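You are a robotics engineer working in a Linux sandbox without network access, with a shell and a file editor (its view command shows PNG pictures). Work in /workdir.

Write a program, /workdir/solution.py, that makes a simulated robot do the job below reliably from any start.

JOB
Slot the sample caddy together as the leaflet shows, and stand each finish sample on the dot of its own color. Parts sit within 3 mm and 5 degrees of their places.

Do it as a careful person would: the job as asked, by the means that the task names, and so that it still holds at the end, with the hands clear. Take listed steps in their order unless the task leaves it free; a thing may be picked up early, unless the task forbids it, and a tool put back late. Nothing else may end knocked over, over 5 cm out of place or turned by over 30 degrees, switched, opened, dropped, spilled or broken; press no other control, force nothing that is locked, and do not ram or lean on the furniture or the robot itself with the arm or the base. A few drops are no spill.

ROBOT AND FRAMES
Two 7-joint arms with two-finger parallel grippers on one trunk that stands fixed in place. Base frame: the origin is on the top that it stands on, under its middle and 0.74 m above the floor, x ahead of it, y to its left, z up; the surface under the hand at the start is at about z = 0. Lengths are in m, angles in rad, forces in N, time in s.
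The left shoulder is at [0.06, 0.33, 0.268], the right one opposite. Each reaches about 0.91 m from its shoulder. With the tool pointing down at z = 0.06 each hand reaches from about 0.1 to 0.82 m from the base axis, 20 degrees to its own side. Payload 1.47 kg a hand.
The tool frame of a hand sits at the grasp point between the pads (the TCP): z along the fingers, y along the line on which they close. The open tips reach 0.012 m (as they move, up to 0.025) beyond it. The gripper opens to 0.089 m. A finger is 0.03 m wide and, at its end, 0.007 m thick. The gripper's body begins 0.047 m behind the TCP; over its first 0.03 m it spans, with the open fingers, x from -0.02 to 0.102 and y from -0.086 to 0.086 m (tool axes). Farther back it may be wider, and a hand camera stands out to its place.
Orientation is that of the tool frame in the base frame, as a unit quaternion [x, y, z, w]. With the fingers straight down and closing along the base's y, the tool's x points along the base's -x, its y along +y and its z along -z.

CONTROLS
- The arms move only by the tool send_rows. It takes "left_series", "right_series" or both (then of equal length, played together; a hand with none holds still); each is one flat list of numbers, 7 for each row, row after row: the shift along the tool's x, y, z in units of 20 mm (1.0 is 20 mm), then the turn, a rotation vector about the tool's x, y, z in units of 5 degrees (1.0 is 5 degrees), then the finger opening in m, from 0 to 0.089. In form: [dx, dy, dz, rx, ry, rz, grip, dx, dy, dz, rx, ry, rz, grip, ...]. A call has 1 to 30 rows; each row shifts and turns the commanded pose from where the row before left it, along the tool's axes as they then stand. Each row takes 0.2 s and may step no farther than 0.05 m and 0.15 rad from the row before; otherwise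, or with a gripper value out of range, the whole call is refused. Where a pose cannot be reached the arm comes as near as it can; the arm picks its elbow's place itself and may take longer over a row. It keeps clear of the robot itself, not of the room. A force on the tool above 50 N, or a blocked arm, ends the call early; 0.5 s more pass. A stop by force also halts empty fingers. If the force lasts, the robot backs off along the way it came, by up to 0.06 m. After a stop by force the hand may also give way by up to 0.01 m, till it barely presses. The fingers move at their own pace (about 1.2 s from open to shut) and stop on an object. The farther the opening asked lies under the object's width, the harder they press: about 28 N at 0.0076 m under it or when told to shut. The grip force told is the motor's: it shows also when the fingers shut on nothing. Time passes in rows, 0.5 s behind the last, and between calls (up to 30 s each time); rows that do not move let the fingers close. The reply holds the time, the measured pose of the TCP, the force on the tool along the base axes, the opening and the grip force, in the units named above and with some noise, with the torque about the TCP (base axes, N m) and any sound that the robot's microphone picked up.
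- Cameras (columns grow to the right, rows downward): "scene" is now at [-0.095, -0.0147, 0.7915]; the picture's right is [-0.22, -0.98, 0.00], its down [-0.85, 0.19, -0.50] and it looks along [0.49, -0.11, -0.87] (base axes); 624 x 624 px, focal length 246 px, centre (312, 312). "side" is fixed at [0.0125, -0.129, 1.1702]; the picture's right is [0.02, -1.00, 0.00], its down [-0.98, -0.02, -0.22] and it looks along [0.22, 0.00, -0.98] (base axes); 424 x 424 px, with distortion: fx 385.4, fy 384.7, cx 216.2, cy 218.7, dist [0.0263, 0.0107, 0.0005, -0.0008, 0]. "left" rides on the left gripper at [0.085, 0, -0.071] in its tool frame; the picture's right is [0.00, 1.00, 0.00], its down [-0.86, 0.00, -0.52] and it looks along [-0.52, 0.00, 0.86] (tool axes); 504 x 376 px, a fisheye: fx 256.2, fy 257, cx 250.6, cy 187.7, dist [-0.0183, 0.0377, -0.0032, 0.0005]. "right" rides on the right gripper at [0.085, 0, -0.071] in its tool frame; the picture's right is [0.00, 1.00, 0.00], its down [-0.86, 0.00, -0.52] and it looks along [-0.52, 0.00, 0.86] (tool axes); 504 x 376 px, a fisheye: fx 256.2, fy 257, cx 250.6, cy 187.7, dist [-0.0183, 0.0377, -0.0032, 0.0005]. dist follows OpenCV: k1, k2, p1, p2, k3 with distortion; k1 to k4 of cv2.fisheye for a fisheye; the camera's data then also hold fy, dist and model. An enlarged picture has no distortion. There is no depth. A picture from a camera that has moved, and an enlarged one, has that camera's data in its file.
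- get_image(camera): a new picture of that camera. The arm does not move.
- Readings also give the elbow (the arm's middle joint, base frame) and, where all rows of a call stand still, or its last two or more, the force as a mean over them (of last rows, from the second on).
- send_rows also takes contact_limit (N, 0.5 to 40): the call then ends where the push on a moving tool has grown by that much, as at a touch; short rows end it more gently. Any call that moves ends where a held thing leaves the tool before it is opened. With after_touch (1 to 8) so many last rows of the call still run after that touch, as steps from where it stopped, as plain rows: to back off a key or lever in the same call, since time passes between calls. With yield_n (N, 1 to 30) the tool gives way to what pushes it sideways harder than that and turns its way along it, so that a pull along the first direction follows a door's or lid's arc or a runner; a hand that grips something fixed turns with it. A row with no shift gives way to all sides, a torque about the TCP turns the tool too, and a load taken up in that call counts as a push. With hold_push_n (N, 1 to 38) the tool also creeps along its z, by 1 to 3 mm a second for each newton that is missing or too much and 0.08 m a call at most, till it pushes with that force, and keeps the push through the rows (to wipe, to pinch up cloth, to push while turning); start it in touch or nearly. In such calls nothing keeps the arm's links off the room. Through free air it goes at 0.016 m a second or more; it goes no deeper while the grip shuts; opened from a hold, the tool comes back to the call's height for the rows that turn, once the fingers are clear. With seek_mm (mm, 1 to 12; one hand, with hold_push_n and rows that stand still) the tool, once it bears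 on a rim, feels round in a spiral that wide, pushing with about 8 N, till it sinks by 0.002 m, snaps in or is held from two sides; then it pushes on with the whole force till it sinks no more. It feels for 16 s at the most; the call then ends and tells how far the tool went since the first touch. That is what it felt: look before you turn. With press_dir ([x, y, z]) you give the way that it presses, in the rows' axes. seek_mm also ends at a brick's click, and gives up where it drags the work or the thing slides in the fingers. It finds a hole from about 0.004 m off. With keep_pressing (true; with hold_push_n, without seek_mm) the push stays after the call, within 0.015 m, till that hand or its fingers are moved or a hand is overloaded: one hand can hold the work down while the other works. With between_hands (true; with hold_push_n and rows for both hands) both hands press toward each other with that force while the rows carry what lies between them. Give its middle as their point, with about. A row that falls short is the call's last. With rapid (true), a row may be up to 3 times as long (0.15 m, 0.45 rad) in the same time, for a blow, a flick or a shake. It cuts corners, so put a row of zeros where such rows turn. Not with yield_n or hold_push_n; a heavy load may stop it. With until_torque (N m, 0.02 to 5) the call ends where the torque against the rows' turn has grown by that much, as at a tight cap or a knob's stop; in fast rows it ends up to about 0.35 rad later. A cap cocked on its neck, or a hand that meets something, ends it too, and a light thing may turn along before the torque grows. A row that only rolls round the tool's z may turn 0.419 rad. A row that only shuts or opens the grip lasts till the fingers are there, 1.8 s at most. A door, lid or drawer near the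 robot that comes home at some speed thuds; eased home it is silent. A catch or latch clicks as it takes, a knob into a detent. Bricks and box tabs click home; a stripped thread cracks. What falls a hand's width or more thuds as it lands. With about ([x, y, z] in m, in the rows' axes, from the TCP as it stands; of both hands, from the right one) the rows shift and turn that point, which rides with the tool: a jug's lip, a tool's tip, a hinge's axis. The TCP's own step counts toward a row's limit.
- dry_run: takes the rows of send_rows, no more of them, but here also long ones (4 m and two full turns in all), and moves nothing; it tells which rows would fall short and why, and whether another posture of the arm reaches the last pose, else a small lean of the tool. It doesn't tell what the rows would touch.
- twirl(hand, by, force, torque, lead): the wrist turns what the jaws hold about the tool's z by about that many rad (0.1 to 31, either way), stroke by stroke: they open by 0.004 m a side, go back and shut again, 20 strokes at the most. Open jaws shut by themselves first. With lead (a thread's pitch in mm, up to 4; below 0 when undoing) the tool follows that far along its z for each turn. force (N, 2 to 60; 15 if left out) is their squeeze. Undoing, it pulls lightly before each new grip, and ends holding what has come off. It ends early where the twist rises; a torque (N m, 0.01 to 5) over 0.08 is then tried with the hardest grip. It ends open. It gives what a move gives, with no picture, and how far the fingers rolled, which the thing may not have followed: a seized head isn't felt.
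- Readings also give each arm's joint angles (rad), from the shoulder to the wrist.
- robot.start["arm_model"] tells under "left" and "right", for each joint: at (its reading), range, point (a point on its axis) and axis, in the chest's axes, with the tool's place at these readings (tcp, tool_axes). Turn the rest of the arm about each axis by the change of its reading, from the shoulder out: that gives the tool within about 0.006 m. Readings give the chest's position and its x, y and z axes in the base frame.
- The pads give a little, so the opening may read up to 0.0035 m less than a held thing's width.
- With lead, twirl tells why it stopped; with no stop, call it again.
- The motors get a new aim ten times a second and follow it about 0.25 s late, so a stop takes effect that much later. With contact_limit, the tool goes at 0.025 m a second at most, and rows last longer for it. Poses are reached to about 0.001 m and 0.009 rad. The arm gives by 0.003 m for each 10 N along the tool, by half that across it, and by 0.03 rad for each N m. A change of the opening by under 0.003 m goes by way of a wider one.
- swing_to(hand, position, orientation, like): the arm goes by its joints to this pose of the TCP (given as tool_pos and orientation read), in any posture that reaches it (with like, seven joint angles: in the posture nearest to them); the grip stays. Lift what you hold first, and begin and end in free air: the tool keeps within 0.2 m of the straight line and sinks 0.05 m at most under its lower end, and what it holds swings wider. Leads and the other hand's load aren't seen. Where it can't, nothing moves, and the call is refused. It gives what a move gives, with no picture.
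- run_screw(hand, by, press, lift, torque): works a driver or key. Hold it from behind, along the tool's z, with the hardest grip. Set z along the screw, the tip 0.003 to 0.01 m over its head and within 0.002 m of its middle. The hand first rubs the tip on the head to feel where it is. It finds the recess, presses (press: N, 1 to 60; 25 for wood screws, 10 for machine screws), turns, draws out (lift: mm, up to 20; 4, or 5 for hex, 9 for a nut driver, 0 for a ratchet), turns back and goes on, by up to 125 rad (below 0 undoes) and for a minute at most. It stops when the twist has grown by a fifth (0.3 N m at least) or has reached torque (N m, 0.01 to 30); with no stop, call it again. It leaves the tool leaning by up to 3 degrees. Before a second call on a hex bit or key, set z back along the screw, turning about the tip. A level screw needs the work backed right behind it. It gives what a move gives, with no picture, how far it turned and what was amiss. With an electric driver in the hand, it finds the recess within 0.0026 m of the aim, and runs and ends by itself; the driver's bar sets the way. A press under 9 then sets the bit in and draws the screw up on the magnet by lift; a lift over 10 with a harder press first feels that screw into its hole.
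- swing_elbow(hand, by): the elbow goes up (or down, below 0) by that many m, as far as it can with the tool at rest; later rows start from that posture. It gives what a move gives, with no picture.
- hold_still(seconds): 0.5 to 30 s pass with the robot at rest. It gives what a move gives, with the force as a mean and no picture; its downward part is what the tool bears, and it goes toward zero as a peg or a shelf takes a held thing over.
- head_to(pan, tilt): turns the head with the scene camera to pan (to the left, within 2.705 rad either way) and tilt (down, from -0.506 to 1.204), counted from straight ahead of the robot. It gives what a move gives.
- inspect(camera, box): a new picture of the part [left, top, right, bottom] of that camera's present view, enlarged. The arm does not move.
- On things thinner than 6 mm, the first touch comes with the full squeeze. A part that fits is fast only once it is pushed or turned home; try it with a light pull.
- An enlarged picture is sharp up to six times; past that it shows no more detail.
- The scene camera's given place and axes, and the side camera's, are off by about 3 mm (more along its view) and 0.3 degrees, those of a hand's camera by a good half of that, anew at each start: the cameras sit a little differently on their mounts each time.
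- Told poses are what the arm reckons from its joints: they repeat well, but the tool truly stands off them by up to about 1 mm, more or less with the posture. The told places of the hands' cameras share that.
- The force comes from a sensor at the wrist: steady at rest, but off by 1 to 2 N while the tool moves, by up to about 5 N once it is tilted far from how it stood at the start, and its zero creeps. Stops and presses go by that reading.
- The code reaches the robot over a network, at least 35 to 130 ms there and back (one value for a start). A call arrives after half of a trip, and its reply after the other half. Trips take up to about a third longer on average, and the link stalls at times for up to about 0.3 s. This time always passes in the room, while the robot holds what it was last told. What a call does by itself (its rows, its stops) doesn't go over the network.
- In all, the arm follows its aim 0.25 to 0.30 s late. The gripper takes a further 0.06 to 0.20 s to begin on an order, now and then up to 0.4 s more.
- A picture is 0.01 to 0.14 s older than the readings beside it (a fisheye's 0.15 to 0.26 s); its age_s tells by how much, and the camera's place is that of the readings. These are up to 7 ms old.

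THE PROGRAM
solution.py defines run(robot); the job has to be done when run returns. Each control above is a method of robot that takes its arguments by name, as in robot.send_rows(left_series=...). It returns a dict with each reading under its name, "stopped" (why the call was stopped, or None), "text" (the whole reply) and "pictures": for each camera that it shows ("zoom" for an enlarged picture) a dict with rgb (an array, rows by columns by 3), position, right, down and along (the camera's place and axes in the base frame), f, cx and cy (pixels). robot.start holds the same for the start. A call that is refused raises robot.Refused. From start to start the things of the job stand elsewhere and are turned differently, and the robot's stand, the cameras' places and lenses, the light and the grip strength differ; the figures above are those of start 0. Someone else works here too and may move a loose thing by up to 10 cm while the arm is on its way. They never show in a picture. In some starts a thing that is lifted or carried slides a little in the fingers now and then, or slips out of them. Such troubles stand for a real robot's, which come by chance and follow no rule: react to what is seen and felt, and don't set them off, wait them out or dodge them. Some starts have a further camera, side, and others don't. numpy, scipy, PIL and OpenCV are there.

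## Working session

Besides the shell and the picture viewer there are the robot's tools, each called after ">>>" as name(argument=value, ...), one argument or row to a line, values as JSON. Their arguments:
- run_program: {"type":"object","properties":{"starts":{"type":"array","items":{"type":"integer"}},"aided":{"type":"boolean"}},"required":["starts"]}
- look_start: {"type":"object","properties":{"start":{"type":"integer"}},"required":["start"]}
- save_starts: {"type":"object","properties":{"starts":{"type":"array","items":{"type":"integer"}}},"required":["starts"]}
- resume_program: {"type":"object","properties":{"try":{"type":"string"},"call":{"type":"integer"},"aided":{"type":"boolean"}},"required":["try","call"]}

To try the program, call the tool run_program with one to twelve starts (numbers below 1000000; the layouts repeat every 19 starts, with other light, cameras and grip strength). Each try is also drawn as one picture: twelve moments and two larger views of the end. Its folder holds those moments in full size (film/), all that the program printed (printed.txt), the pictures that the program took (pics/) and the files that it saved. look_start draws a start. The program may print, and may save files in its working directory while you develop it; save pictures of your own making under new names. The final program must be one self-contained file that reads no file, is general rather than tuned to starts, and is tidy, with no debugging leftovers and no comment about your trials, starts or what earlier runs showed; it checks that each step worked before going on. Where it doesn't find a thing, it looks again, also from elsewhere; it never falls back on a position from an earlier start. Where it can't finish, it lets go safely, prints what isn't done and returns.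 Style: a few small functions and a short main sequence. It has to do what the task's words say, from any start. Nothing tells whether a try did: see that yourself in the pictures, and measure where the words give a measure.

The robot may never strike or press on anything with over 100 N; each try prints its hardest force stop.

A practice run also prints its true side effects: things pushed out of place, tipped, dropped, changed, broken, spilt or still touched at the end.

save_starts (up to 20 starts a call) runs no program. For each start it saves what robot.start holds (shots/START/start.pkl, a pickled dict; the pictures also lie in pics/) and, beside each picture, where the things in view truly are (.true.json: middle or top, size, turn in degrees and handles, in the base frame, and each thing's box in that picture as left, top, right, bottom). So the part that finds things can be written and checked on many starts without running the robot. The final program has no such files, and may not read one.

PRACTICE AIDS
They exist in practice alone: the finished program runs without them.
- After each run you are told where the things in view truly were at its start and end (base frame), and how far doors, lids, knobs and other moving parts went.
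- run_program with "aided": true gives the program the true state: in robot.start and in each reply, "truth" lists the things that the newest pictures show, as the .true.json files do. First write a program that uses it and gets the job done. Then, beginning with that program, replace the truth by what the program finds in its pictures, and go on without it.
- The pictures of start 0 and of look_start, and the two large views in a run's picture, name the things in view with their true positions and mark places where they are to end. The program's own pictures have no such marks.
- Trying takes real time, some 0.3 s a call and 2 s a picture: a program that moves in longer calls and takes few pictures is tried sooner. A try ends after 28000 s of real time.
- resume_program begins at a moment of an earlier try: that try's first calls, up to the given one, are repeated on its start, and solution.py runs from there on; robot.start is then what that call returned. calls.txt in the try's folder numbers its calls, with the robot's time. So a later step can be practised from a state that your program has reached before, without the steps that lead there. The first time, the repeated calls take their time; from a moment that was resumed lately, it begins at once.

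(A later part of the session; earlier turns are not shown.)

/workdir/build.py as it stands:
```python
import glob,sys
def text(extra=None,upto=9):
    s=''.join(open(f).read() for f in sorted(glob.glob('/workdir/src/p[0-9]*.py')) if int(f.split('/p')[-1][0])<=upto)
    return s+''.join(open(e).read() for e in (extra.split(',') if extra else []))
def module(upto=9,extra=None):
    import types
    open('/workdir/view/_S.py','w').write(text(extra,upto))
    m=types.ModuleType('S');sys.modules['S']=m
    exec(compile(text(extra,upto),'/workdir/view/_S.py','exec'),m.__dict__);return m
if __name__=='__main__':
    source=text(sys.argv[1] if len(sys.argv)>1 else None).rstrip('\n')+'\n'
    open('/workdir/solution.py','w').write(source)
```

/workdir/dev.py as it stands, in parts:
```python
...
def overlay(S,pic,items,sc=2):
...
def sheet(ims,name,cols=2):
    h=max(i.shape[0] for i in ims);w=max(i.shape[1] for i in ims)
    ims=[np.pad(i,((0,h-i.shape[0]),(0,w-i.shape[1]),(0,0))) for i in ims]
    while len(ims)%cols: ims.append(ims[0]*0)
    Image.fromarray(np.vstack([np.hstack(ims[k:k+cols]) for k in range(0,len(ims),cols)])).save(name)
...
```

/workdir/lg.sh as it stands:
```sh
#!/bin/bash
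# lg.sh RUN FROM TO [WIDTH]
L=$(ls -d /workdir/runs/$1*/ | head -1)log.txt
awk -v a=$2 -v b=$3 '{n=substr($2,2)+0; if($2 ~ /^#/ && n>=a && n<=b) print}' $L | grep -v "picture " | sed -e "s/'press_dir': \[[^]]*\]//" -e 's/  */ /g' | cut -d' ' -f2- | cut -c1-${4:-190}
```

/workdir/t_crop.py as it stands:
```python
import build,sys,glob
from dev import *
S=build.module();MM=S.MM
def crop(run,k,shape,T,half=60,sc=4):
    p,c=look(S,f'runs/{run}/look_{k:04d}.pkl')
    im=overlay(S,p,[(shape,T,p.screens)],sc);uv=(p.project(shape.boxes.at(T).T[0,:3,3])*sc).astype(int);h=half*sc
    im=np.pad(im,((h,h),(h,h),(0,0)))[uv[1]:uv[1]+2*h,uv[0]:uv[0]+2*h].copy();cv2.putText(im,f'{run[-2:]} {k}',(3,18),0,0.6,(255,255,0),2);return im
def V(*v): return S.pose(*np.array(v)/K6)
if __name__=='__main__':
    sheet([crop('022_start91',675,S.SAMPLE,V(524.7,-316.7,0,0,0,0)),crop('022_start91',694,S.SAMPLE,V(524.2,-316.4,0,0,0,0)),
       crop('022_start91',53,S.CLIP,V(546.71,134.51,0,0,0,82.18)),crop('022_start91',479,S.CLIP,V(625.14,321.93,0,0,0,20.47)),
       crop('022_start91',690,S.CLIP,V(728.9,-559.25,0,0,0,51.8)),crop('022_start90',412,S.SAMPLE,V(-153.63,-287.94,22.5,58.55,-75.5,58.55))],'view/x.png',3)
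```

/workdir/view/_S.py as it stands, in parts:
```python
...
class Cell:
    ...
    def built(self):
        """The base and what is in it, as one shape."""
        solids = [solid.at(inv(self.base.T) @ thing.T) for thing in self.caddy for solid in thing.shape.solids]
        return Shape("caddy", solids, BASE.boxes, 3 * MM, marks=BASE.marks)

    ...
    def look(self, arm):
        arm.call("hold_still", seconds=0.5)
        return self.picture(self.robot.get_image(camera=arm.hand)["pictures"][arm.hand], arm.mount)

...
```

>>> run_program(
  starts=[104,105,106,107,100,101,102,103,95,97,98,92],
)

```text
start 104: the program ran to its end; ended at 116 s after 71 calls; force stops 0; side effects: none; picture: runs/026_start104/film.png
truly, at the start (base frame, m): short divider middle [0.422, 0.348, 0.036], turned -6.0 degrees; short divider middle [0.426, 0.387, 0.036], turned -6.0 degrees; short divider middle [0.43, 0.427, 0.036], turned -6.0 degrees; short divider middle [0.434, 0.467, 0.036], turned -6.0 degrees; long side middle [0.383, -0.025, 0.031], turned -6.0 degrees; long side middle [0.378, -0.07, 0.031], turned -6.0 degrees; handle panel middle [0.373, -0.115, 0.069], turned -6.0 degrees; corner clip middle [0.201, 0.085, 0.011], turned 86.0 degrees; corner clip middle [0.153, -0.216, 0.011], turned 110.0 degrees; corner clip middle [0.232, 0.005, 0.011], turned 26.0 degrees; corner clip middle [0.187, -0.101, 0.011], turned -83.0 degrees; white finish sample middle [0.546, -0.108, 0.04], turned 50.0 degrees; yellow finish sample middle [0.284, 0.413, 0.04], turned 143.0 degrees; red finish sample middle [0.549, 0.137, 0.04], turned 144.0 degrees; grey finish sample middle [0.37, 0.66, 0.04], turned 63.0 degrees; brown finish sample middle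 [0.575, 0.395, 0.04], turned 116.0 degrees
truly, at the end (base frame, m): short divider middle [0.422, 0.348, 0.036], turned -6.0 degrees; short divider middle [0.426, 0.387, 0.036], turned -6.0 degrees; short divider middle [0.43, 0.427, 0.036], turned -6.0 degrees; short divider middle [0.453, 0.271, 0.023], turned -10.0 degrees; long side middle [0.383, -0.025, 0.031], turned -6.0 degrees; long side middle [0.378, -0.07, 0.031], turned -6.0 degrees; handle panel middle [0.373, -0.115, 0.069], turned -6.0 degrees; corner clip middle [0.201, 0.085, 0.011], turned 86.0 degrees; corner clip middle [0.153, -0.216, 0.011], turned 110.0 degrees; corner clip middle [0.232, 0.005, 0.011], turned 26.0 degrees; corner clip middle [0.187, -0.101, 0.011], turned -83.0 degrees; white finish sample middle [0.546, -0.108, 0.04], turned 50.0 degrees; yellow finish sample middle [0.284, 0.413, 0.04], turned 143.0 degrees; red finish sample middle [0.549, 0.137, 0.04], turned 144.0 degrees; brown finish sample middle [0.575, 0.395, 0.04], turned 116.0 degrees; black finish sample middle [0.549, 0.639, 0.04], turned -110.0 degrees
['17 #56 DROPPED short divider step 0 in swing 0.76']

start 105: the program ran to its end; ended at 116 s after 73 calls; force stops 0; side effects: none; picture: runs/026_start105/film.png
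truly, at the start (base frame, m): short divider middle [0.372, 0.198, 0.036], turned -6.0 degrees; short divider middle [0.376, 0.237, 0.036], turned -6.0 degrees; short divider middle [0.38, 0.277, 0.036], turned -6.0 degrees; short divider middle [0.384, 0.317, 0.036], turned -6.0 degrees; long side middle [0.333, -0.175, 0.031], turned -6.0 degrees; long side middle [0.328, -0.22, 0.031], turned -6.0 degrees; handle panel middle [0.323, -0.265, 0.069], turned -6.0 degrees; corner clip middle [0.226, -0.319, 0.011], turned 148.0 degrees; corner clip middle [0.202, -0.431, 0.011], turned -141.0 degrees; corner clip middle [0.286, -0.329, 0.011], turned -64.0 degrees; corner clip middle [0.174, -0.253, 0.011], turned 176.0 degrees; white finish sample middle [0.512, -0.338, 0.04], turned -163.0 degrees; yellow finish sample middle [0.147, 0.096, 0.04], turned 104.0 degrees; red finish sample middle [0.491, -0.084, 0.04], turned -93.0 degrees; grey finish sample middle [0.338, 0.446, 0.04], turned -127.0 degrees; brown finish sample middle [0.496, 0.021, 0.04], turned -65.0 degrees
truly, at the end (base frame, m): short divider middle [0.369, 0.003, 0.023], turned -3.0 degrees; short divider middle [0.376, 0.237, 0.036], turned -6.0 degrees; short divider middle [0.38, 0.277, 0.036], turned -6.0 degrees; short divider middle [0.384, 0.317, 0.036], turned -6.0 degrees; long side middle [0.333, -0.175, 0.031], turned -6.0 degrees; long side middle [0.328, -0.22, 0.031], turned -6.0 degrees; handle panel middle [0.323, -0.265, 0.069], turned -6.0 degrees; corner clip middle [0.226, -0.319, 0.011], turned 148.0 degrees; corner clip middle [0.202, -0.431, 0.011], turned -141.0 degrees; corner clip middle [0.286, -0.329, 0.011], turned -64.0 degrees; corner clip middle [0.174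, -0.253, 0.011], turned 176.0 degrees; white finish sample middle [0.512, -0.338, 0.04], turned -163.0 degrees; yellow finish sample middle [0.147, 0.096, 0.04], turned 104.0 degrees; red finish sample middle [0.491, -0.084, 0.04], turned -93.0 degrees; grey finish sample middle [0.338, 0.446, 0.04], turned -127.0 degrees; brown finish sample middle [0.496, 0.021, 0.04], turned -65.0 degrees
['17 #58 DROPPED short divider step 0 in swing 0.63']

start 106: the program ran to its end; ended at 353 s after 220 calls; force stops 0; side effects: none; picture: runs/026_start106/film.png
truly, at the start (base frame, m): short divider middle [0.422, 0.348, 0.036], turned -6.0 degrees; short divider middle [0.426, 0.387, 0.036], turned -6.0 degrees; short divider middle [0.43, 0.427, 0.036], turned -6.0 degrees; short divider middle [0.434, 0.467, 0.036], turned -6.0 degrees; long side middle [0.383, -0.025, 0.031], turned -6.0 degrees; long side middle [0.378, -0.07, 0.031], turned -6.0 degrees; handle panel middle [0.373, -0.115, 0.069], turned -6.0 degrees; corner clip middle [0.172, 0.031, 0.011], turned 97.0 degrees; corner clip middle [0.318, -0.252, 0.011], turned -47.0 degrees; corner clip middle [0.204, -0.275, 0.011], turned -116.0 degrees; corner clip middle [0.12, 0.028, 0.011], turned 78.0 degrees; white finish sample middle [0.419, -0.203, 0.04], turned -70.0 degrees; yellow finish sample middle [0.261, 0.288, 0.04], turned -83.0 degrees; red finish sample middle [0.548, 0.332, 0.04], turned -80.0 degrees; grey finish sample middle [0.304, 0.661, 0.04], turned 81.0 degrees; brown finish sample middle [0.552, 0.172, 0.04], turned 97.0 degrees
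truly, at the end (base frame, m): short divider middle [0.412, 0.259, 0.04], turned -6.0 degrees; short divider middle [0.406, 0.196, 0.04], turned -6.0 degrees; short divider middle [0.399, 0.132, 0.04], turned -6.0 degrees; short divider middle [0.393, 0.068, 0.04], turned 174.0 degrees; long side middle [0.457, 0.158, 0.045], turned 84.0 degrees; long side middle [0.315, -0.032, 0.027], turned -7.0 degrees; handle panel middle [0.373, -0.115, 0.069], turned -6.0 degrees; corner clip middle [0.172, 0.031, 0.011], turned 97.0 degrees; corner clip middle [0.318, -0.252, 0.011], turned -47.0 degrees; corner clip middle [0.204, -0.275, 0.011], turned -116.0 degrees; corner clip middle [0.12, 0.028, 0.011], turned 78.0 degrees; white finish sample middle [0.419, -0.203, 0.04], turned -70.0 degrees; yellow finish sample middle [0.261, 0.288, 0.04], turned -83.0 degrees; red finish sample middle [0.548, 0.332, 0.04], turned -80.0 degrees; grey finish sample middle [0.304, 0.661, 0.04], turned 81.0 degrees; brown finish sample middle [0.552, 0.172, 0.04], turned 97.0 degrees
['35 #206 DROPPED long side step 5 in swing 0.12']

start 107: the program ran to its end; ended at 666 s after 365 calls; force stops 0; side effects: none; picture: runs/026_start107/film.png
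truly, at the start (base frame, m): short divider middle [0.372, 0.198, 0.036], turned -6.0 degrees; short divider middle [0.376, 0.237, 0.036], turned -6.0 degrees; short divider middle [0.38, 0.277, 0.036], turned -6.0 degrees; short divider middle [0.384, 0.317, 0.036], turned -6.0 degrees; long side middle [0.333, -0.175, 0.031], turned -6.0 degrees; long side middle [0.328, -0.22, 0.031], turned -6.0 degrees; handle panel middle [0.323, -0.265, 0.069], turned -6.0 degrees; corner clip middle [0.061, -0.219, 0.011], turned 23.0 degrees; corner clip middle [0.26, -0.446, 0.011], turned 177.0 degrees; corner clip middle [0.172, -0.089, 0.011], turned -27.0 degrees; corner clip middle [0.073, -0.166, 0.011], turned -159.0 degrees; white finish sample middle [0.306, -0.39, 0.04], turned 96.0 degrees; yellow finish sample middle [0.467, 0.376, 0.04], turned -146.0 degrees; red finish sample middle [0.495, -0.052, 0.04], turned 59.0 degrees; grey finish sample middle [0.164, 0.306, 0.04], turned 17.0 degrees; brown finish sample middle [0.554, 0.25, 0.04], turned 76.0 degrees
truly, at the end (base frame, m): short divider middle [0.336, -0.094, 0.04], turned -5.0 degrees; short divider middle [0.342, -0.031, 0.04], turned -5.0 degrees; short divider middle [0.348, 0.033, 0.04], turned -5.0 degrees; short divider middle [0.354, 0.097, 0.04], turned -5.0 degrees; long side middle [0.4, -0.004, 0.045], turned -96.0 degrees; long side middle [0.291, 0.006, 0.045], turned 85.0 degrees; handle panel middle [0.323, -0.265, 0.069], turned -6.0 degrees; corner clip middle [0.061, -0.219, 0.011], turned 23.0 degrees; corner clip middle [0.26, -0.446, 0.011], turned 177.0 degrees; corner clip middle [0.172, -0.089, 0.011], turned -27.0 degrees; corner clip middle [0.073, -0.166, 0.011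], turned -159.0 degrees; white finish sample middle [0.306, -0.39, 0.04], turned 96.0 degrees; yellow finish sample middle [0.467, 0.376, 0.04], turned -146.0 degrees; red finish sample middle [0.495, -0.052, 0.04], turned 59.0 degrees; grey finish sample middle [0.164, 0.306, 0.04], turned 17.0 degrees; brown finish sample middle [0.554, 0.25, 0.04], turned 76.0 degrees
Stopped: not all parts are found. Not placed: long side, handle panel, corner clip, corner clip, corner clip, corner clip, finish sample, finish sample, finish sample, finish sample, finish sample, finish sample.
calls
[365]
cpu
123
34 #204 is_seated no (FAILED-like)
40 #220 line_up FAILED the caddy is not seen well
40 #220 put FAILED the caddy is not seen well
43 #224 line_up FAILED the caddy is not seen well
43 #224 put FAILED the caddy is not seen well
48 #228 line_up FAILED the caddy has been moved
48 #228 put FAILED the caddy has been moved
52 #232 line_up FAILED the caddy is not seen well
52 #232 put FAILED the caddy is not seen well
54 #241 take FAILED the long side is not where it was
123 #364 survey FAILED not all parts are found

start 100: the program ran to its end; ended at 200 s after 126 calls; force stops 0; side effects: none; picture: runs/026_start100/film.png
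truly, at the start (base frame, m): short divider middle [0.372, 0.198, 0.036], turned -6.0 degrees; short divider middle [0.376, 0.237, 0.036], turned -6.0 degrees; short divider middle [0.38, 0.277, 0.036], turned -6.0 degrees; short divider middle [0.384, 0.317, 0.036], turned -6.0 degrees; long side middle [0.333, -0.175, 0.031], turned -6.0 degrees; long side middle [0.328, -0.22, 0.031], turned -6.0 degrees; handle panel middle [0.323, -0.265, 0.069], turned -6.0 degrees; corner clip middle [0.057, -0.191, 0.011], turned -169.0 degrees; corner clip middle [0.18, -0.281, 0.011], turned -82.0 degrees; corner clip middle [0.195, -0.454, 0.011], turned -152.0 degrees; corner clip middle [0.203, -0.386, 0.011], turned 46.0 degrees; white finish sample middle [0.477, -0.293, 0.04], turned 4.0 degrees; yellow finish sample middle [0.233, 0.276, 0.04], turned 75.0 degrees; red finish sample middle [0.488, -0.197, 0.04], turned 85.0 degrees; grey finish sample middle [0.302, 0.41, 0.04], turned -3.0 degrees; brown finish sample middle [0.598, 0.261, 0.04], turned 43.0 degrees
truly, at the end (base frame, m): short divider middle [0.372, 0.198, 0.036], turned -6.0 degrees; short divider middle [0.356, 0.045, 0.04], turned -6.0 degrees; short divider middle [0.35, -0.019, 0.04], turned -6.0 degrees; short divider middle [0.343, -0.082, 0.04], turned -6.0 degrees; long side middle [0.333, -0.175, 0.031], turned -6.0 degrees; long side middle [0.328, -0.22, 0.031], turned -6.0 degrees; handle panel middle [0.323, -0.265, 0.069], turned -6.0 degrees; corner clip middle [0.057, -0.191, 0.011], turned -169.0 degrees; corner clip middle [0.18, -0.281, 0.011], turned -82.0 degrees; corner clip middle [0.195, -0.454, 0.011], turned -152.0 degrees; corner clip middle [0.203, -0.386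, 0.011], turned 46.0 degrees; white finish sample middle [0.477, -0.293, 0.04], turned 4.0 degrees; yellow finish sample middle [0.233, 0.276, 0.04], turned 75.0 degrees; red finish sample middle [0.488, -0.197, 0.04], turned 85.0 degrees; grey finish sample middle [0.302, 0.41, 0.04], turned -3.0 degrees; brown finish sample middle [0.598, 0.261, 0.04], turned 43.0 degrees
['24 #112 DROPPED short divider step 2 from 125']

start 101: the program ran to its end; ended at 353 s after 225 calls; force stops 0; side effects: none; picture: runs/026_start101/film.png
truly, at the start (base frame, m): short divider middle [0.422, 0.348, 0.036], turned -6.0 degrees; short divider middle [0.426, 0.387, 0.036], turned -6.0 degrees; short divider middle [0.43, 0.427, 0.036], turned -6.0 degrees; short divider middle [0.434, 0.467, 0.036], turned -6.0 degrees; long side middle [0.383, -0.025, 0.031], turned -6.0 degrees; long side middle [0.378, -0.07, 0.031], turned -6.0 degrees; handle panel middle [0.373, -0.115, 0.069], turned -6.0 degrees; corner clip middle [0.137, -0.061, 0.011], turned 108.0 degrees; corner clip middle [0.121, 0.095, 0.011], turned 52.0 degrees; corner clip middle [0.199, 0.086, 0.011], turned 16.0 degrees; corner clip middle [0.134, -0.243, 0.011], turned -124.0 degrees; white finish sample middle [0.338, -0.225, 0.04], turned -99.0 degrees; yellow finish sample middle [0.556, 0.495, 0.04], turned 108.0 degrees; red finish sample middle [0.55, -0.023, 0.04], turned 24.0 degrees; grey finish sample middle [0.252, 0.422, 0.04], turned -31.0 degrees; brown finish sample middle [0.547, 0.12, 0.04], turned 147.0 degrees
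truly, at the end (base frame, m): short divider middle [0.413, 0.259, 0.04], turned -6.0 degrees; short divider middle [0.406, 0.195, 0.04], turned -6.0 degrees; short divider middle [0.4, 0.131, 0.04], turned -6.0 degrees; short divider middle [0.393, 0.068, 0.04], turned -6.0 degrees; long side middle [0.458, 0.157, 0.045], turned 84.0 degrees; long side middle [0.348, 0.168, 0.045], turned -96.0 degrees; handle panel middle [0.42, -0.09, 0.027], turned 8.0 degrees; corner clip middle [0.137, -0.061, 0.011], turned 108.0 degrees; corner clip middle [0.121, 0.095, 0.011], turned 52.0 degrees; corner clip middle [0.199, 0.086, 0.011], turned 16.0 degrees; corner clip middle [0.134, -0.243, 0.011], turned -124.0 degrees; white finish sample middle [0.338, -0.225, 0.04], turned -99.0 degrees; yellow finish sample middle [0.556, 0.495, 0.04], turned 108.0 degrees; red finish sample middle [0.55, -0.023, 0.04], turned 24.0 degrees; grey finish sample middle [0.252, 0.422, 0.04], turned -31.0 degrees; brown finish sample middle [0.547, 0.12, 0.04], turned 147.0 degrees
['29 #211 DROPPED handle panel step 6 in swing 0.22']

start 102: the program ran to its end; ended at 296 s after 189 calls; force stops 0; side effects: none; picture: runs/026_start102/film.png
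truly, at the start (base frame, m): short divider middle [0.372, 0.298, 0.036], turned -6.0 degrees; short divider middle [0.376, 0.337, 0.036], turned -6.0 degrees; short divider middle [0.38, 0.377, 0.036], turned -6.0 degrees; short divider middle [0.384, 0.417, 0.036], turned -6.0 degrees; long side middle [0.333, -0.075, 0.031], turned -6.0 degrees; long side middle [0.328, -0.12, 0.031], turned -6.0 degrees; handle panel middle [0.323, -0.165, 0.069], turned -6.0 degrees; corner clip middle [0.142, 0.035, 0.011], turned 22.0 degrees; corner clip middle [0.304, -0.315, 0.011], turned 70.0 degrees; corner clip middle [0.271, -0.241, 0.011], turned -91.0 degrees; corner clip middle [0.056, 0.074, 0.011], turned 101.0 degrees; white finish sample middle [0.073, -0.077, 0.04], turned 126.0 degrees; yellow finish sample middle [0.506, 0.486, 0.04], turned -4.0 degrees; red finish sample middle [0.406, -0.275, 0.04], turned -37.0 degrees; grey finish sample middle [0.059, 0.202, 0.04], turned 22.0 degrees; brown finish sample middle [0.547, 0.293, 0.04], turned -140.0 degrees
truly, at the end (base frame, m): short divider middle [0.363, 0.209, 0.04], turned -6.0 degrees; short divider middle [0.356, 0.146, 0.04], turned -6.0 degrees; short divider middle [0.35, 0.082, 0.04], turned -6.0 degrees; short divider middle [0.343, 0.018, 0.04], turned -6.0 degrees; long side middle [0.407, 0.108, 0.045], turned 84.0 degrees; long side middle [0.352, -0.038, 0.015], turned -6.0 degrees; handle panel middle [0.323, -0.165, 0.069], turned -6.0 degrees; corner clip middle [0.142, 0.035, 0.011], turned 22.0 degrees; corner clip middle [0.304, -0.315, 0.011], turned 70.0 degrees; corner clip middle [0.271, -0.241, 0.011], turned -91.0 degrees; corner clip middle [0.056, 0.074, 0.011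], turned 101.0 degrees; white finish sample middle [0.073, -0.077, 0.04], turned 126.0 degrees; yellow finish sample middle [0.506, 0.486, 0.04], turned -4.0 degrees; red finish sample middle [0.406, -0.275, 0.04], turned -37.0 degrees; grey finish sample middle [0.059, 0.202, 0.04], turned 22.0 degrees; brown finish sample middle [0.547, 0.293, 0.04], turned -140.0 degrees
['29 #175 DROPPED long side step 5 in swing 0.35']

start 103: the program ran to its end; ended at 245 s after 156 calls; force stops 0; side effects: none; picture: runs/026_start103/film.png
truly, at the start (base frame, m): short divider middle [0.372, 0.398, 0.036], turned -6.0 degrees; short divider middle [0.376, 0.437, 0.036], turned -6.0 degrees; short divider middle [0.38, 0.477, 0.036], turned -6.0 degrees; short divider middle [0.384, 0.517, 0.036], turned -6.0 degrees; long side middle [0.333, 0.025, 0.031], turned -6.0 degrees; long side middle [0.328, -0.02, 0.031], turned -6.0 degrees; handle panel middle [0.323, -0.065, 0.069], turned -6.0 degrees; corner clip middle [0.055, -0.149, 0.011], turned -7.0 degrees; corner clip middle [0.274, -0.127, 0.011], turned 144.0 degrees; corner clip middle [0.182, -0.149, 0.011], turned 27.0 degrees; corner clip middle [0.096, 0.004, 0.011], turned -163.0 degrees; white finish sample middle [0.491, -0.135, 0.04], turned 37.0 degrees; yellow finish sample middle [0.353, 0.734, 0.04], turned 94.0 degrees; red finish sample middle [0.51, 0.02, 0.04], turned 177.0 degrees; grey finish sample middle [0.207, 0.351, 0.04], turned -24.0 degrees; brown finish sample middle [0.506, 0.259, 0.04], turned -95.0 degrees
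truly, at the end (base frame, m): short divider middle [0.342, 0.118, 0.04], turned -6.0 degrees; short divider middle [0.349, 0.182, 0.04], turned -6.0 degrees; short divider middle [0.355, 0.245, 0.04], turned -6.0 degrees; short divider middle [0.363, 0.309, 0.04], turned -6.0 degrees; long side middle [0.333, 0.025, 0.031], turned -6.0 degrees; long side middle [0.328, -0.02, 0.031], turned -6.0 degrees; handle panel middle [0.323, -0.065, 0.069], turned -6.0 degrees; corner clip middle [0.055, -0.149, 0.011], turned -7.0 degrees; corner clip middle [0.274, -0.127, 0.011], turned 144.0 degrees; corner clip middle [0.182, -0.149, 0.011], turned 27.0 degrees; corner clip middle [0.096, 0.004, 0.011], turned -163.0 degrees; white finish sample middle [0.491, -0.135, 0.04], turned 37.0 degrees; yellow finish sample middle [0.353, 0.734, 0.04], turned 94.0 degrees; red finish sample middle [0.51, 0.02, 0.04], turned 177.0 degrees; grey finish sample middle [0.207, 0.351, 0.04], turned -24.0 degrees; brown finish sample middle [0.506, 0.259, 0.04], turned -95.0 degrees
['25 #142 DROPPED short divider step 3 from 122']

start 95: the program ran to its end; ended at 180 s after 117 calls; force stops 0; side effects: none; picture: runs/026_start95/film.png
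truly, at the start (base frame, m): short divider middle [0.372, 0.048, 0.036], turned -6.0 degrees; short divider middle [0.376, 0.087, 0.036], turned -6.0 degrees; short divider middle [0.38, 0.127, 0.036], turned -6.0 degrees; short divider middle [0.384, 0.167, 0.036], turned -6.0 degrees; long side middle [0.333, -0.325, 0.031], turned -6.0 degrees; long side middle [0.328, -0.37, 0.031], turned -6.0 degrees; handle panel middle [0.323, -0.415, 0.069], turned -6.0 degrees; corner clip middle [0.179, -0.102, 0.011], turned 117.0 degrees; corner clip middle [0.223, -0.62, 0.011], turned -20.0 degrees; corner clip middle [0.175, -0.18, 0.011], turned 96.0 degrees; corner clip middle [0.368, -0.478, 0.011], turned -131.0 degrees; white finish sample middle [0.504, -0.585, 0.04], turned -4.0 degrees; yellow finish sample middle [0.16, 0.026, 0.04], turned -25.0 degrees; red finish sample middle [0.499, -0.391, 0.04], turned 50.0 degrees; grey finish sample middle [0.315, 0.342, 0.04], turned 100.0 degrees; brown finish sample middle [0.507, -0.04, 0.04], turned -85.0 degrees
truly, at the end (base frame, m): short divider middle [0.343, -0.232, 0.04], turned -6.0 degrees; short divider middle [0.35, -0.169, 0.04], turned -6.0 degrees; short divider middle [0.367, 0.016, 0.026], turned -3.0 degrees; short divider middle [0.384, 0.167, 0.036], turned -6.0 degrees; long side middle [0.333, -0.325, 0.031], turned -6.0 degrees; long side middle [0.328, -0.37, 0.031], turned -6.0 degrees; handle panel middle [0.323, -0.415, 0.069], turned -6.0 degrees; corner clip middle [0.179, -0.102, 0.011], turned 117.0 degrees; corner clip middle [0.223, -0.62, 0.011], turned -20.0 degrees; corner clip middle [0.175, -0.18, 0.011], turned 96.0 degrees; corner clip middle [0.368, -0.478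, 0.011], turned -131.0 degrees; white finish sample middle [0.504, -0.585, 0.04], turned -4.0 degrees; yellow finish sample middle [0.16, 0.026, 0.04], turned -25.0 degrees; red finish sample middle [0.499, -0.391, 0.04], turned 50.0 degrees; grey finish sample middle [0.315, 0.342, 0.04], turned 100.0 degrees; brown finish sample middle [0.507, -0.04, 0.04], turned -85.0 degrees
['18 #103 DROPPED short divider step 2 in swing 0.15']

start 97: the program ran to its end; ended at 220 s after 142 calls; force stops 0; side effects: none; picture: runs/026_start97/film.png
truly, at the start (base frame, m): short divider middle [0.372, 0.398, 0.036], turned -6.0 degrees; short divider middle [0.376, 0.437, 0.036], turned -6.0 degrees; short divider middle [0.38, 0.477, 0.036], turned -6.0 degrees; short divider middle [0.384, 0.517, 0.036], turned -6.0 degrees; long side middle [0.333, 0.025, 0.031], turned -6.0 degrees; long side middle [0.328, -0.02, 0.031], turned -6.0 degrees; handle panel middle [0.323, -0.065, 0.069], turned -6.0 degrees; corner clip middle [0.205, 0.106, 0.011], turned -94.0 degrees; corner clip middle [0.302, -0.113, 0.011], turned 159.0 degrees; corner clip middle [0.088, 0.005, 0.011], turned -12.0 degrees; corner clip middle [0.176, 0.048, 0.011], turned -173.0 degrees; white finish sample middle [0.431, -0.247, 0.04], turned 158.0 degrees; yellow finish sample middle [0.553, 0.617, 0.04], turned 113.0 degrees; red finish sample middle [0.493, 0.154, 0.04], turned -17.0 degrees; grey finish sample middle [0.389, 0.653, 0.04], turned 125.0 degrees; brown finish sample middle [0.518, 0.478, 0.04], turned -168.0 degrees
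truly, at the end (base frame, m): short divider middle [0.37, 0.364, 0.03], turned -6.0 degrees; short divider middle [0.355, 0.246, 0.04], turned -6.0 degrees; short divider middle [0.349, 0.182, 0.04], turned -6.0 degrees; short divider middle [0.343, 0.119, 0.04], turned -6.0 degrees; long side middle [0.333, 0.025, 0.031], turned -6.0 degrees; long side middle [0.328, -0.02, 0.031], turned -6.0 degrees; handle panel middle [0.323, -0.065, 0.069], turned -6.0 degrees; corner clip middle [0.205, 0.106, 0.011], turned -94.0 degrees; corner clip middle [0.302, -0.113, 0.011], turned 159.0 degrees; corner clip middle [0.088, 0.005, 0.011], turned -12.0 degrees; corner clip middle [0.176, 0.048, 0.011], turned -173.0 degrees; white finish sample middle [0.431, -0.247, 0.04], turned 158.0 degrees; yellow finish sample middle [0.553, 0.617, 0.04], turned 113.0 degrees; red finish sample middle [0.493, 0.154, 0.04], turned -17.0 degrees; grey finish sample middle [0.389, 0.653, 0.04], turned 125.0 degrees; brown finish sample middle [0.518, 0.478, 0.04], turned -168.0 degrees
['20 #128 DROPPED short divider step 3 in swing 0.26']

start 98: the program ran to its end; ended at 115 s after 68 calls; force stops 0; side effects: none; picture: runs/026_start98/film.png
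truly, at the start (base frame, m): short divider middle [0.372, 0.298, 0.036], turned -6.0 degrees; short divider middle [0.376, 0.337, 0.036], turned -6.0 degrees; short divider middle [0.38, 0.377, 0.036], turned -6.0 degrees; short divider middle [0.384, 0.417, 0.036], turned -6.0 degrees; long side middle [0.333, -0.075, 0.031], turned -6.0 degrees; long side middle [0.328, -0.12, 0.031], turned -6.0 degrees; handle panel middle [0.323, -0.165, 0.069], turned -6.0 degrees; corner clip middle [0.195, 0.058, 0.011], turned 117.0 degrees; corner clip middle [0.16, -0.042, 0.011], turned -54.0 degrees; corner clip middle [0.132, -0.145, 0.011], turned -25.0 degrees; corner clip middle [0.13, -0.232, 0.011], turned 122.0 degrees; white finish sample middle [0.272, -0.272, 0.04], turned -57.0 degrees; yellow finish sample middle [0.339, 0.508, 0.04], turned 89.0 degrees; red finish sample middle [0.511, -0.199, 0.04], turned 30.0 degrees; grey finish sample middle [0.21, 0.13, 0.04], turned 101.0 degrees; brown finish sample middle [0.5, 0.131, 0.04], turned 95.0 degrees
truly, at the end (base frame, m): short divider middle [0.342, 0.018, 0.04], turned 174.0 degrees; short divider middle [0.376, 0.337, 0.036], turned -6.0 degrees; short divider middle [0.38, 0.377, 0.036], turned -6.0 degrees; short divider middle [0.384, 0.417, 0.036], turned -6.0 degrees; long side middle [0.333, -0.075, 0.031], turned -6.0 degrees; long side middle [0.328, -0.12, 0.031], turned -6.0 degrees; handle panel middle [0.323, -0.165, 0.069], turned -6.0 degrees; corner clip middle [0.195, 0.058, 0.011], turned 117.0 degrees; corner clip middle [0.16, -0.042, 0.011], turned -54.0 degrees; corner clip middle [0.132, -0.145, 0.011], turned -25.0 degrees; corner clip middle [0.13, -0.232, 0.011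], turned 122.0 degrees; white finish sample middle [0.272, -0.272, 0.04], turned -57.0 degrees; yellow finish sample middle [0.339, 0.508, 0.04], turned 89.0 degrees; red finish sample middle [0.511, -0.199, 0.04], turned 30.0 degrees; grey finish sample middle [0.21, 0.13, 0.04], turned 101.0 degrees; brown finish sample middle [0.5, 0.131, 0.04], turned 95.0 degrees
['18 #53 DROPPED short divider step 0 from 120']

start 92: the program ran to its end; ended at 265 s after 169 calls; force stops 0; side effects: none; picture: runs/026_start92/film.png
truly, at the start (base frame, m): short divider middle [0.422, 0.348, 0.036], turned -6.0 degrees; short divider middle [0.426, 0.387, 0.036], turned -6.0 degrees; short divider middle [0.43, 0.427, 0.036], turned -6.0 degrees; short divider middle [0.434, 0.467, 0.036], turned -6.0 degrees; long side middle [0.383, -0.025, 0.031], turned -6.0 degrees; long side middle [0.378, -0.07, 0.031], turned -6.0 degrees; handle panel middle [0.373, -0.115, 0.069], turned -6.0 degrees; corner clip middle [0.121, -0.102, 0.011], turned -163.0 degrees; corner clip middle [0.197, -0.135, 0.011], turned 102.0 degrees; corner clip middle [0.044, -0.121, 0.011], turned 145.0 degrees; corner clip middle [0.237, -0.332, 0.011], turned 52.0 degrees; white finish sample middle [0.464, -0.206, 0.04], turned -68.0 degrees; yellow finish sample middle [0.348, 0.581, 0.04], turned -165.0 degrees; red finish sample middle [0.259, 0.138, 0.04], turned -66.0 degrees; grey finish sample middle [0.565, 0.555, 0.04], turned 152.0 degrees; brown finish sample middle [0.545, 0.363, 0.04], turned 145.0 degrees
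truly, at the end (base frame, m): short divider middle [0.412, 0.259, 0.04], turned -6.0 degrees; short divider middle [0.406, 0.196, 0.04], turned -6.0 degrees; short divider middle [0.4, 0.132, 0.04], turned -6.0 degrees; short divider middle [0.393, 0.071, 0.04], turned -6.0 degrees; long side middle [0.397, 0.072, 0.076], turned 43.0 degrees; long side middle [0.378, -0.07, 0.031], turned -6.0 degrees; handle panel middle [0.373, -0.115, 0.069], turned -6.0 degrees; corner clip middle [0.121, -0.102, 0.011], turned -163.0 degrees; corner clip middle [0.197, -0.135, 0.011], turned 102.0 degrees; corner clip middle [0.044, -0.121, 0.011], turned 145.0 degrees; corner clip middle [0.237, -0.332, 0.011], turned 52.0 degrees; white finish sample middle [0.464, -0.206, 0.04], turned -68.0 degrees; yellow finish sample middle [0.348, 0.581, 0.04], turned -165.0 degrees; red finish sample middle [0.259, 0.138, 0.04], turned -66.0 degrees; grey finish sample middle [0.565, 0.555, 0.04], turned 152.0 degrees; brown finish sample middle [0.545, 0.363, 0.04], turned 145.0 degrees
['22 #154 DROPPED long side step 4 in swing 0.42']
```

```bash
cd /workdir && ./lg.sh 026_start107 176 232 210 | grep -v -E "search (corner|finish)"
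```

```text
#176 send_rows right 301.6 [ 403.2 -227.2 107.1] F [0.5, 0.3, -1.2] gap 0.0241 0.0 {'contact_limit': 6} 
#178 refine track long side [ 329.45 -219.7 5.8 -0.18 0.09 173.91] share 0.99 shown 0.83 close 0.89 moved [ 0.07 0.06 -0.08 0.03 -0.04 -0.05]
#179 send_rows right 305.3 [ 403.7 -227.2 61.6] F [1.0, 0.4, -1.7] gap 0.0241 0.0 {'contact_limit': 6} 
#180 send_rows right 306.8 [ 403.6 -227.2 61.5] F [0.9, 0.1, -1.6] gap 0.006 27.3 
#181 send_rows right 308.7 [ 403.7 -227.3 225.8] F [1.1, 0.6, -2.0] gap 0.006 26.8 
#182 swing_to right 311.2 [380.7 26.6 333.1] F [0.2, -0.1, -1.3] gap 0.006 27.2 
#183 swing_to right 312.6 [305.2 88.8 225.6] F [0.0, -0.1, 1.3] gap 0.006 27.0 
#186 refine track caddy [352.15 9.11 19.81 0.19 0.02 -6.52] share 0.88 shown 0.85 close 0.79 moved [ 1.46 0.36 -0.19 0.18 0.03 0.15]
#186 refine look_twice caddy [352.15 9.11 19.81 0.19 0.02 -6.52] share 0.90 shown 0.70 close 0.70 moved [-0. 0. 0. -0. -0. -0.]
#186 refine track long side [296.56 15.24 170.06 -0.14 0.09 -96.65] share 0.90 shown 0.78 close 0.88 moved [ 0.38 0.88 0.34 -0.22 -0.06 0.13]
#186 refine measure_held long side [296.8 15.56 169.74 -0.02 0.08 -96.56] share 0.80 shown 0.85 close 0.73 moved [ 0.03 1.08 0.02 -0.15 0.02 0.22]
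#186 line_up tool off home [ -63.71 -0.01 -135.7 0.03 -0.17 0.04] lag [-0.27 0.05 0.3 -0.04 -0.11 0.15]
#187 send_rows right 318.7 [305.6 88.7 131.6] F [0.2, 0.2, 1.6] gap 0.006 27.1 {'contact_limit': 6} 
#190 refine track caddy [352.25 9.19 19.8 0.12 0.01 -6.54] share 0.87 shown 0.82 close 0.77 moved [ 0.09 0.08 -0.2 0.12 0.02 -0.01]
#190 locate caddy [352.26 9.19 19.79 0.12 0.01 -6.53] share 0.87 shown 0.82 close 0.77 moved [ 0.1 0.09 -0.21 0.12 0.02 -0.01]
#190 refine look_twice caddy [352.25 9.19 19.8 0.12 0.01 -6.54] share 0.87 shown 0.77 close 0.71 moved [-0. 0. 0. -0. -0. -0.]
#190 refine track long side [296.26 14.94 78.25 -1.12 -0.94 -97.35] share 0.91 shown 0.78 close 0.84 moved [ 0.61 -0.35 2.45 -0.1 -1.28 -0.54]
#190 SLID (FAILED-like) long side [ 0.61 0. 2.45 0. -1.28 0. ]
#190 refine measure_held long side [296.03 14.98 78.25 -1.15 -0.9 -97.47] share 0.79 shown 0.85 close 0.65 moved [-0.01 -0.59 0. -0.15 -0. -0.66]
#190 line_up tool off home [-23.11 0.32 -51.85 0.4 -1.41 0.82] lag [-0.7 0.83 0.42 0.03 -0.17 0.04]
#191 send_rows right 323.5 [305.4 90.7 90.3] F [0.0, 2.2, 0.8] gap 0.006 27.1 {'contact_limit': 8} stopped in row 3 (right hand): touch 
#192 send_rows right 327.2 [305.7 91.2 85.6] F [-1.3, 4.2, 9.3] gap 0.006 27.2 {'hold_push_n': 10, } 
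#193 send_rows right 328.0 [305.4 90.1 86.4] F [-0.3, 3.6, 2.3] gap 0.006 27.2 
#194 send_rows right 345.3 [301.5 85.5 77.3] F [6.2, 1.6, 8.0] gap 0.006 27.1 {'hold_push_n': 10, , 'seek_mm': 3} the right tool went since the first touch: [-0.0042, -0.0049, -0.0081]
#195 send_rows right 346.2 [298.6 84.5 77.7] F [3.1, 1.4, 2.4] gap 0.006 27.1 
#195 lower off [-7.04 -4.43 2.96]
#196 send_rows right 347.2 [296.1 84.4 77.3] F [0.5, 0.0, 2.3] gap 0.0127 0.1 
#197 send_rows right 349.7 [297.2 85.7 197.9] F [0.2, -0.1, 1.9] gap 0.0127 0.1 
#197 put done at [297.61 15.45 45. ] tipped 0
#200 refine track caddy [351.72 8.48 20.16 -0.08 -0.53 -6.96] share 0.38 shown 0.89 close 0.31 moved [-0.45 -0.76 0.16 -0.05 -0.54 -0.42]
#200 locate caddy [348.35 6.29 20.69 -0.28 -0.22 -4.61] share 0.73 shown 0.90 close 0.62 moved [-3.55 -3.32 0.69 -0.27 -0.23 1.92]
#200 refine look_twice caddy [348.35 6.29 20.69 -0.28 -0.22 -4.61] share 0.57 shown 0.81 close 0.50 moved [-0. -0. 0. 0. -0. 0.]
#200 refine track long side [293.77 11.27 21.4 0.62 -0.3 -94.45] share 0.59 shown 0.88 close 0.46 moved [-0.56 0.2 0.93 0.35 0.5 0.16]
#200 locate long side [293.27 8.75 28.48 -1.25 -1.55 -94.46] share 0.67 shown 0.90 close 0.52 moved [ 2.02 -0.07 1.99 0.03 -1.48 0.15]
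#201 send_rows right 353.6 [297.8 99.5 225.6] F [0.3, -0.3, 2.4] gap 0.0127 0.0 
#204 refine track caddy [348.54 5.28 20.6 -0.53 -0.02 -4.66] share 0.77 shown 0.79 close 0.63 moved [ 0.27 -0.99 0.6 -0.53 -0.04 -0.05]
#204 locate caddy [348.54 5.28 20.59 -0.52 -0.02 -4.67] share 0.77 shown 0.79 close 0.63 moved [ 0.27 -0.99 0.59 -0.52 -0.04 -0.06]
#204 refine look_twice caddy [348.54 5.28 20.6 -0.53 -0.02 -4.66] share 0.58 shown 0.89 close 0.51 moved [-0. -0. 0. 0. -0. 0.]
#204 refine track long side [293.56 9.17 20.73 0.38 0.57 -93.88] share 0.41 shown 0.66 close 0.33 moved [ 0.6 -0.11 0.17 -0.18 1.12 0.78]
#204 locate long side [293.27 8.9 28.87 -1.97 -3.43 -95.05] share 0.62 shown 0.78 close 0.56 moved [ 0.97 -0.37 2.31 1.02 -2.83 -0.43]
#204 is_seated no (FAILED-like)
#204 plan long side at [292.94 10.39 53.83] tipped 0 axis [-0.01 0.06 1. ] arm left grip [-64. 0. 47. 0. 0. 0.] q [ 0.89 -0.12 0.13 2.19 0.04 1.01 -0.66] cost 9 
#205 swing_to right 358.0 [ 605.7 -141.2 780.1] F [-0.7, 0.8, -0.6] gap 0.0127 0.0 
#206 swing_to left 361.2 [287.9 -52. 227.3] F [0.8, -0.9, -0.9] gap 0.0127 0.1 
#207 send_rows left 363.5 [386. -60.7 229.1] F [0.8, -1.0, -0.9] gap 0.0241 0.0 
#209 refine track long side [293.21 7.4 28.94 -3.71 1.65 86.25] share 0.57 shown 0.73 close 0.45 moved [-1.5 -0.08 -0.02 -0.44 0.01 1.36]
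#209 locate long side [291.01 10.75 28.89 -3.58 2.04 84.18] share 0.92 shown 0.59 close 0.85 moved [ 1.64 2.41 0.16 -0.06 0.23 -0.7 ]
#210 send_rows left 366.8 [286.3 -51.6 227.4] F [0.3, -0.7, -0.8] gap 0.0241 0.2 
#211 send_rows left 371.5 [284.3 -49.8 125.4] F [0.6, -1.0, -1.0] gap 0.0241 0.1 {'contact_limit': 6} 
#213 refine track long side [290.97 11.34 28.89 -3.11 1.89 83.81] share 0.63 shown 0.76 close 0.63 moved [ 0.58 0.1 0.03 0.23 -0.38 -0.37]
#213 locate long side [291.07 11.52 28.99 -3.14 1.84 83.81] share 0.63 shown 0.76 close 0.62 moved [ 0.77 0.02 0.14 0.19 -0.39 -0.37]
#214 send_rows left 375.6 [283.1 -49.3 79.8] F [0.6, -1.2, -0.8] gap 0.0241 0.0 {'contact_limit': 6} 
#215 send_rows left 377.3 [284.7 -49.3 80.4] F [3.3, -1.2, -0.8] gap 0.006 27.4 
#216 send_rows left 378.9 [283.5 -49.2 227.1] F [0.8, -1.1, -2.2] gap 0.006 27.1 
#217 swing_to left 380.1 [288.7 -54.6 217.4] F [0.2, -1.1, -2.1] gap 0.006 27.0 
#220 refine track caddy [346.97 2.55 20.2 -0.36 -0.03 -3.89] share 0.33 shown 0.79 close 0.26 moved [-1.34 -2.85 0.2 -0.36 -0.05 0.77]
#220 locate caddy [345.26 1.95 20.16 -0.05 0.14 -5.61] share 0.48 shown 0.79 close 0.36 moved [-2.99 -3.59 0.16 -0.06 0.13 -0.94]
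#220 line_up FAILED the caddy is not seen well
#220 put FAILED the caddy is not seen well
#221 swing_to left 389.6 [299. 73.3 217.2] F [0.8, -1.1, -2.4] gap 0.006 27.5 
#224 refine track caddy [347.85 6.98 19.45 0.14 0.16 -3.91] share 0.30 shown 0.80 close 0.24 moved [-0.82 1.64 -0.55 0.13 0.17 0.75]
#224 locate caddy [344.36 1.28 19.68 -0.11 0.1 -5.71] share 0.53 shown 0.78 close 0.47 moved [-3.84 -4.33 -0.32 -0.12 0.09 -1.04]
#224 search caddy [337.9 -61.9 20. 0. 0. -5.79] share 0.54 shown 0.61
#224 line_up FAILED the caddy is not seen well
#224 put FAILED the caddy is not seen well
#225 swing_to left 395.4 [298.1 73.1 217. ] F [0.3, -1.0, -2.0] gap 0.006 27.3 
#228 refine track caddy [347.71 6.93 19.6 0. 0.15 -4.08] share 0.28 shown 0.80 close 0.25 moved [-0.96 1.57 -0.4 -0. 0.15 0.59]
#228 locate caddy [344.37 1.31 19.65 -0.16 0.1 -5.69] share 0.54 shown 0.78 close 0.47 moved [-3.83 -4.3 -0.35 -0.16 0.1 -1.03]
#228 search caddy [337.99 -61.85 20. -0. 0. -5.71] share 0.56 shown 0.61
#228 refine look_twice caddy [337.99 -61.85 20. 0. 0. -5.71] share 0.37 shown 0.80 close 0.36 moved [ 0. -0. 0. 0. 0. 0.]
#228 refine track long side [292.96 11.05 171.29 -0.53 -0.76 -94.91] share 0.43 shown 0.71 close 0.35 moved [-1.33 0.38 2.66 0.28 -0.82 -0.07]
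#228 locate long side [293.08 14.46 174.16 2.7 2.34 -94.93] share 0.89 shown 0.67 close 0.84 moved [-4.73 0.2 5.53 0.2 3.16 -0.11]
#228 SLID (FAILED-like) long side [-4.73 0. 5.53 0. 3.16 0. ]
#228 refine measure_held long side [293.01 14.46 174.16 2.67 2.37 -94.95] share 0.97 shown 0.48 close 0.90 moved [-0. 0.13 -0. 0.16 -0. -0.12]
#228 line_up FAILED the caddy has been moved
#228 put FAILED the caddy has been moved
#229 swing_to left 405.2 [ 276.2 -120.6 216.5] F [0.3, -0.9, -2.1] gap 0.006 27.8 
#232 refine track caddy [338.94 -62.83 20.56 -0. -0.1 -5.46] share 0.38 shown 0.79 close 0.35 moved [ 1.04 -0.89 0.56 0. -0.1 0.25]
#232 locate caddy [338.3 -69.25 20.27 0.04 -0.27 -4.73] share 0.38 shown 0.80 close 0.28 moved [ 1.04 -7.33 0.27 0.06 -0.27 0.98]
#232 search caddy [345.31 1.47 20. 0. -0. -5.45] share 0.50 shown 0.64
#232 line_up FAILED the caddy is not seen well
#232 put FAILED the caddy is not seen well
```

```bash
cd /workdir && ls runs/026_start107/look_0{189,19,20,21,22}* | tr '\n' ' '; cat > t_y.py <<'E'
from t_crop import *
ims=[]
for k,T in ((189,V(352.25,9.19,19.8,0.12,0.01,-6.54)),(199,V(348.35,6.29,20.69,-0.28,-0.22,-4.61)),(209,V(348.54,5.28,20.59,-0.52,-0.02,-4.67)),(219,V(345.26,1.95,20.16,-0.05,0.14,-5.61))):
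    p,c=look(S,f'runs/026_start107/look_{k:04d}.pkl');ims.append(overlay(S,p,[(c.built(),T,p.screens)],2)[:620,100:900])
sheet(ims,'view/x.png',2)
E
python3 t_y.py
```

```text
runs/026_start107/look_0189.pkl runs/026_start107/look_0190.pkl runs/026_start107/look_0199.pkl runs/026_start107/look_0200.pkl runs/026_start107/look_0203.pkl runs/026_start107/look_0204.pkl runs/026_start107/look_0209.pkl runs/026_start107/look_0213.pkl runs/026_start107/look_0219.pkl runs/026_start107/look_0220.pkl runs/026_start107/look_0223.pkl runs/026_start107/look_0224.pkl runs/026_start107/look_0227.pkl runs/026_start107/look_0228.pkl 
```

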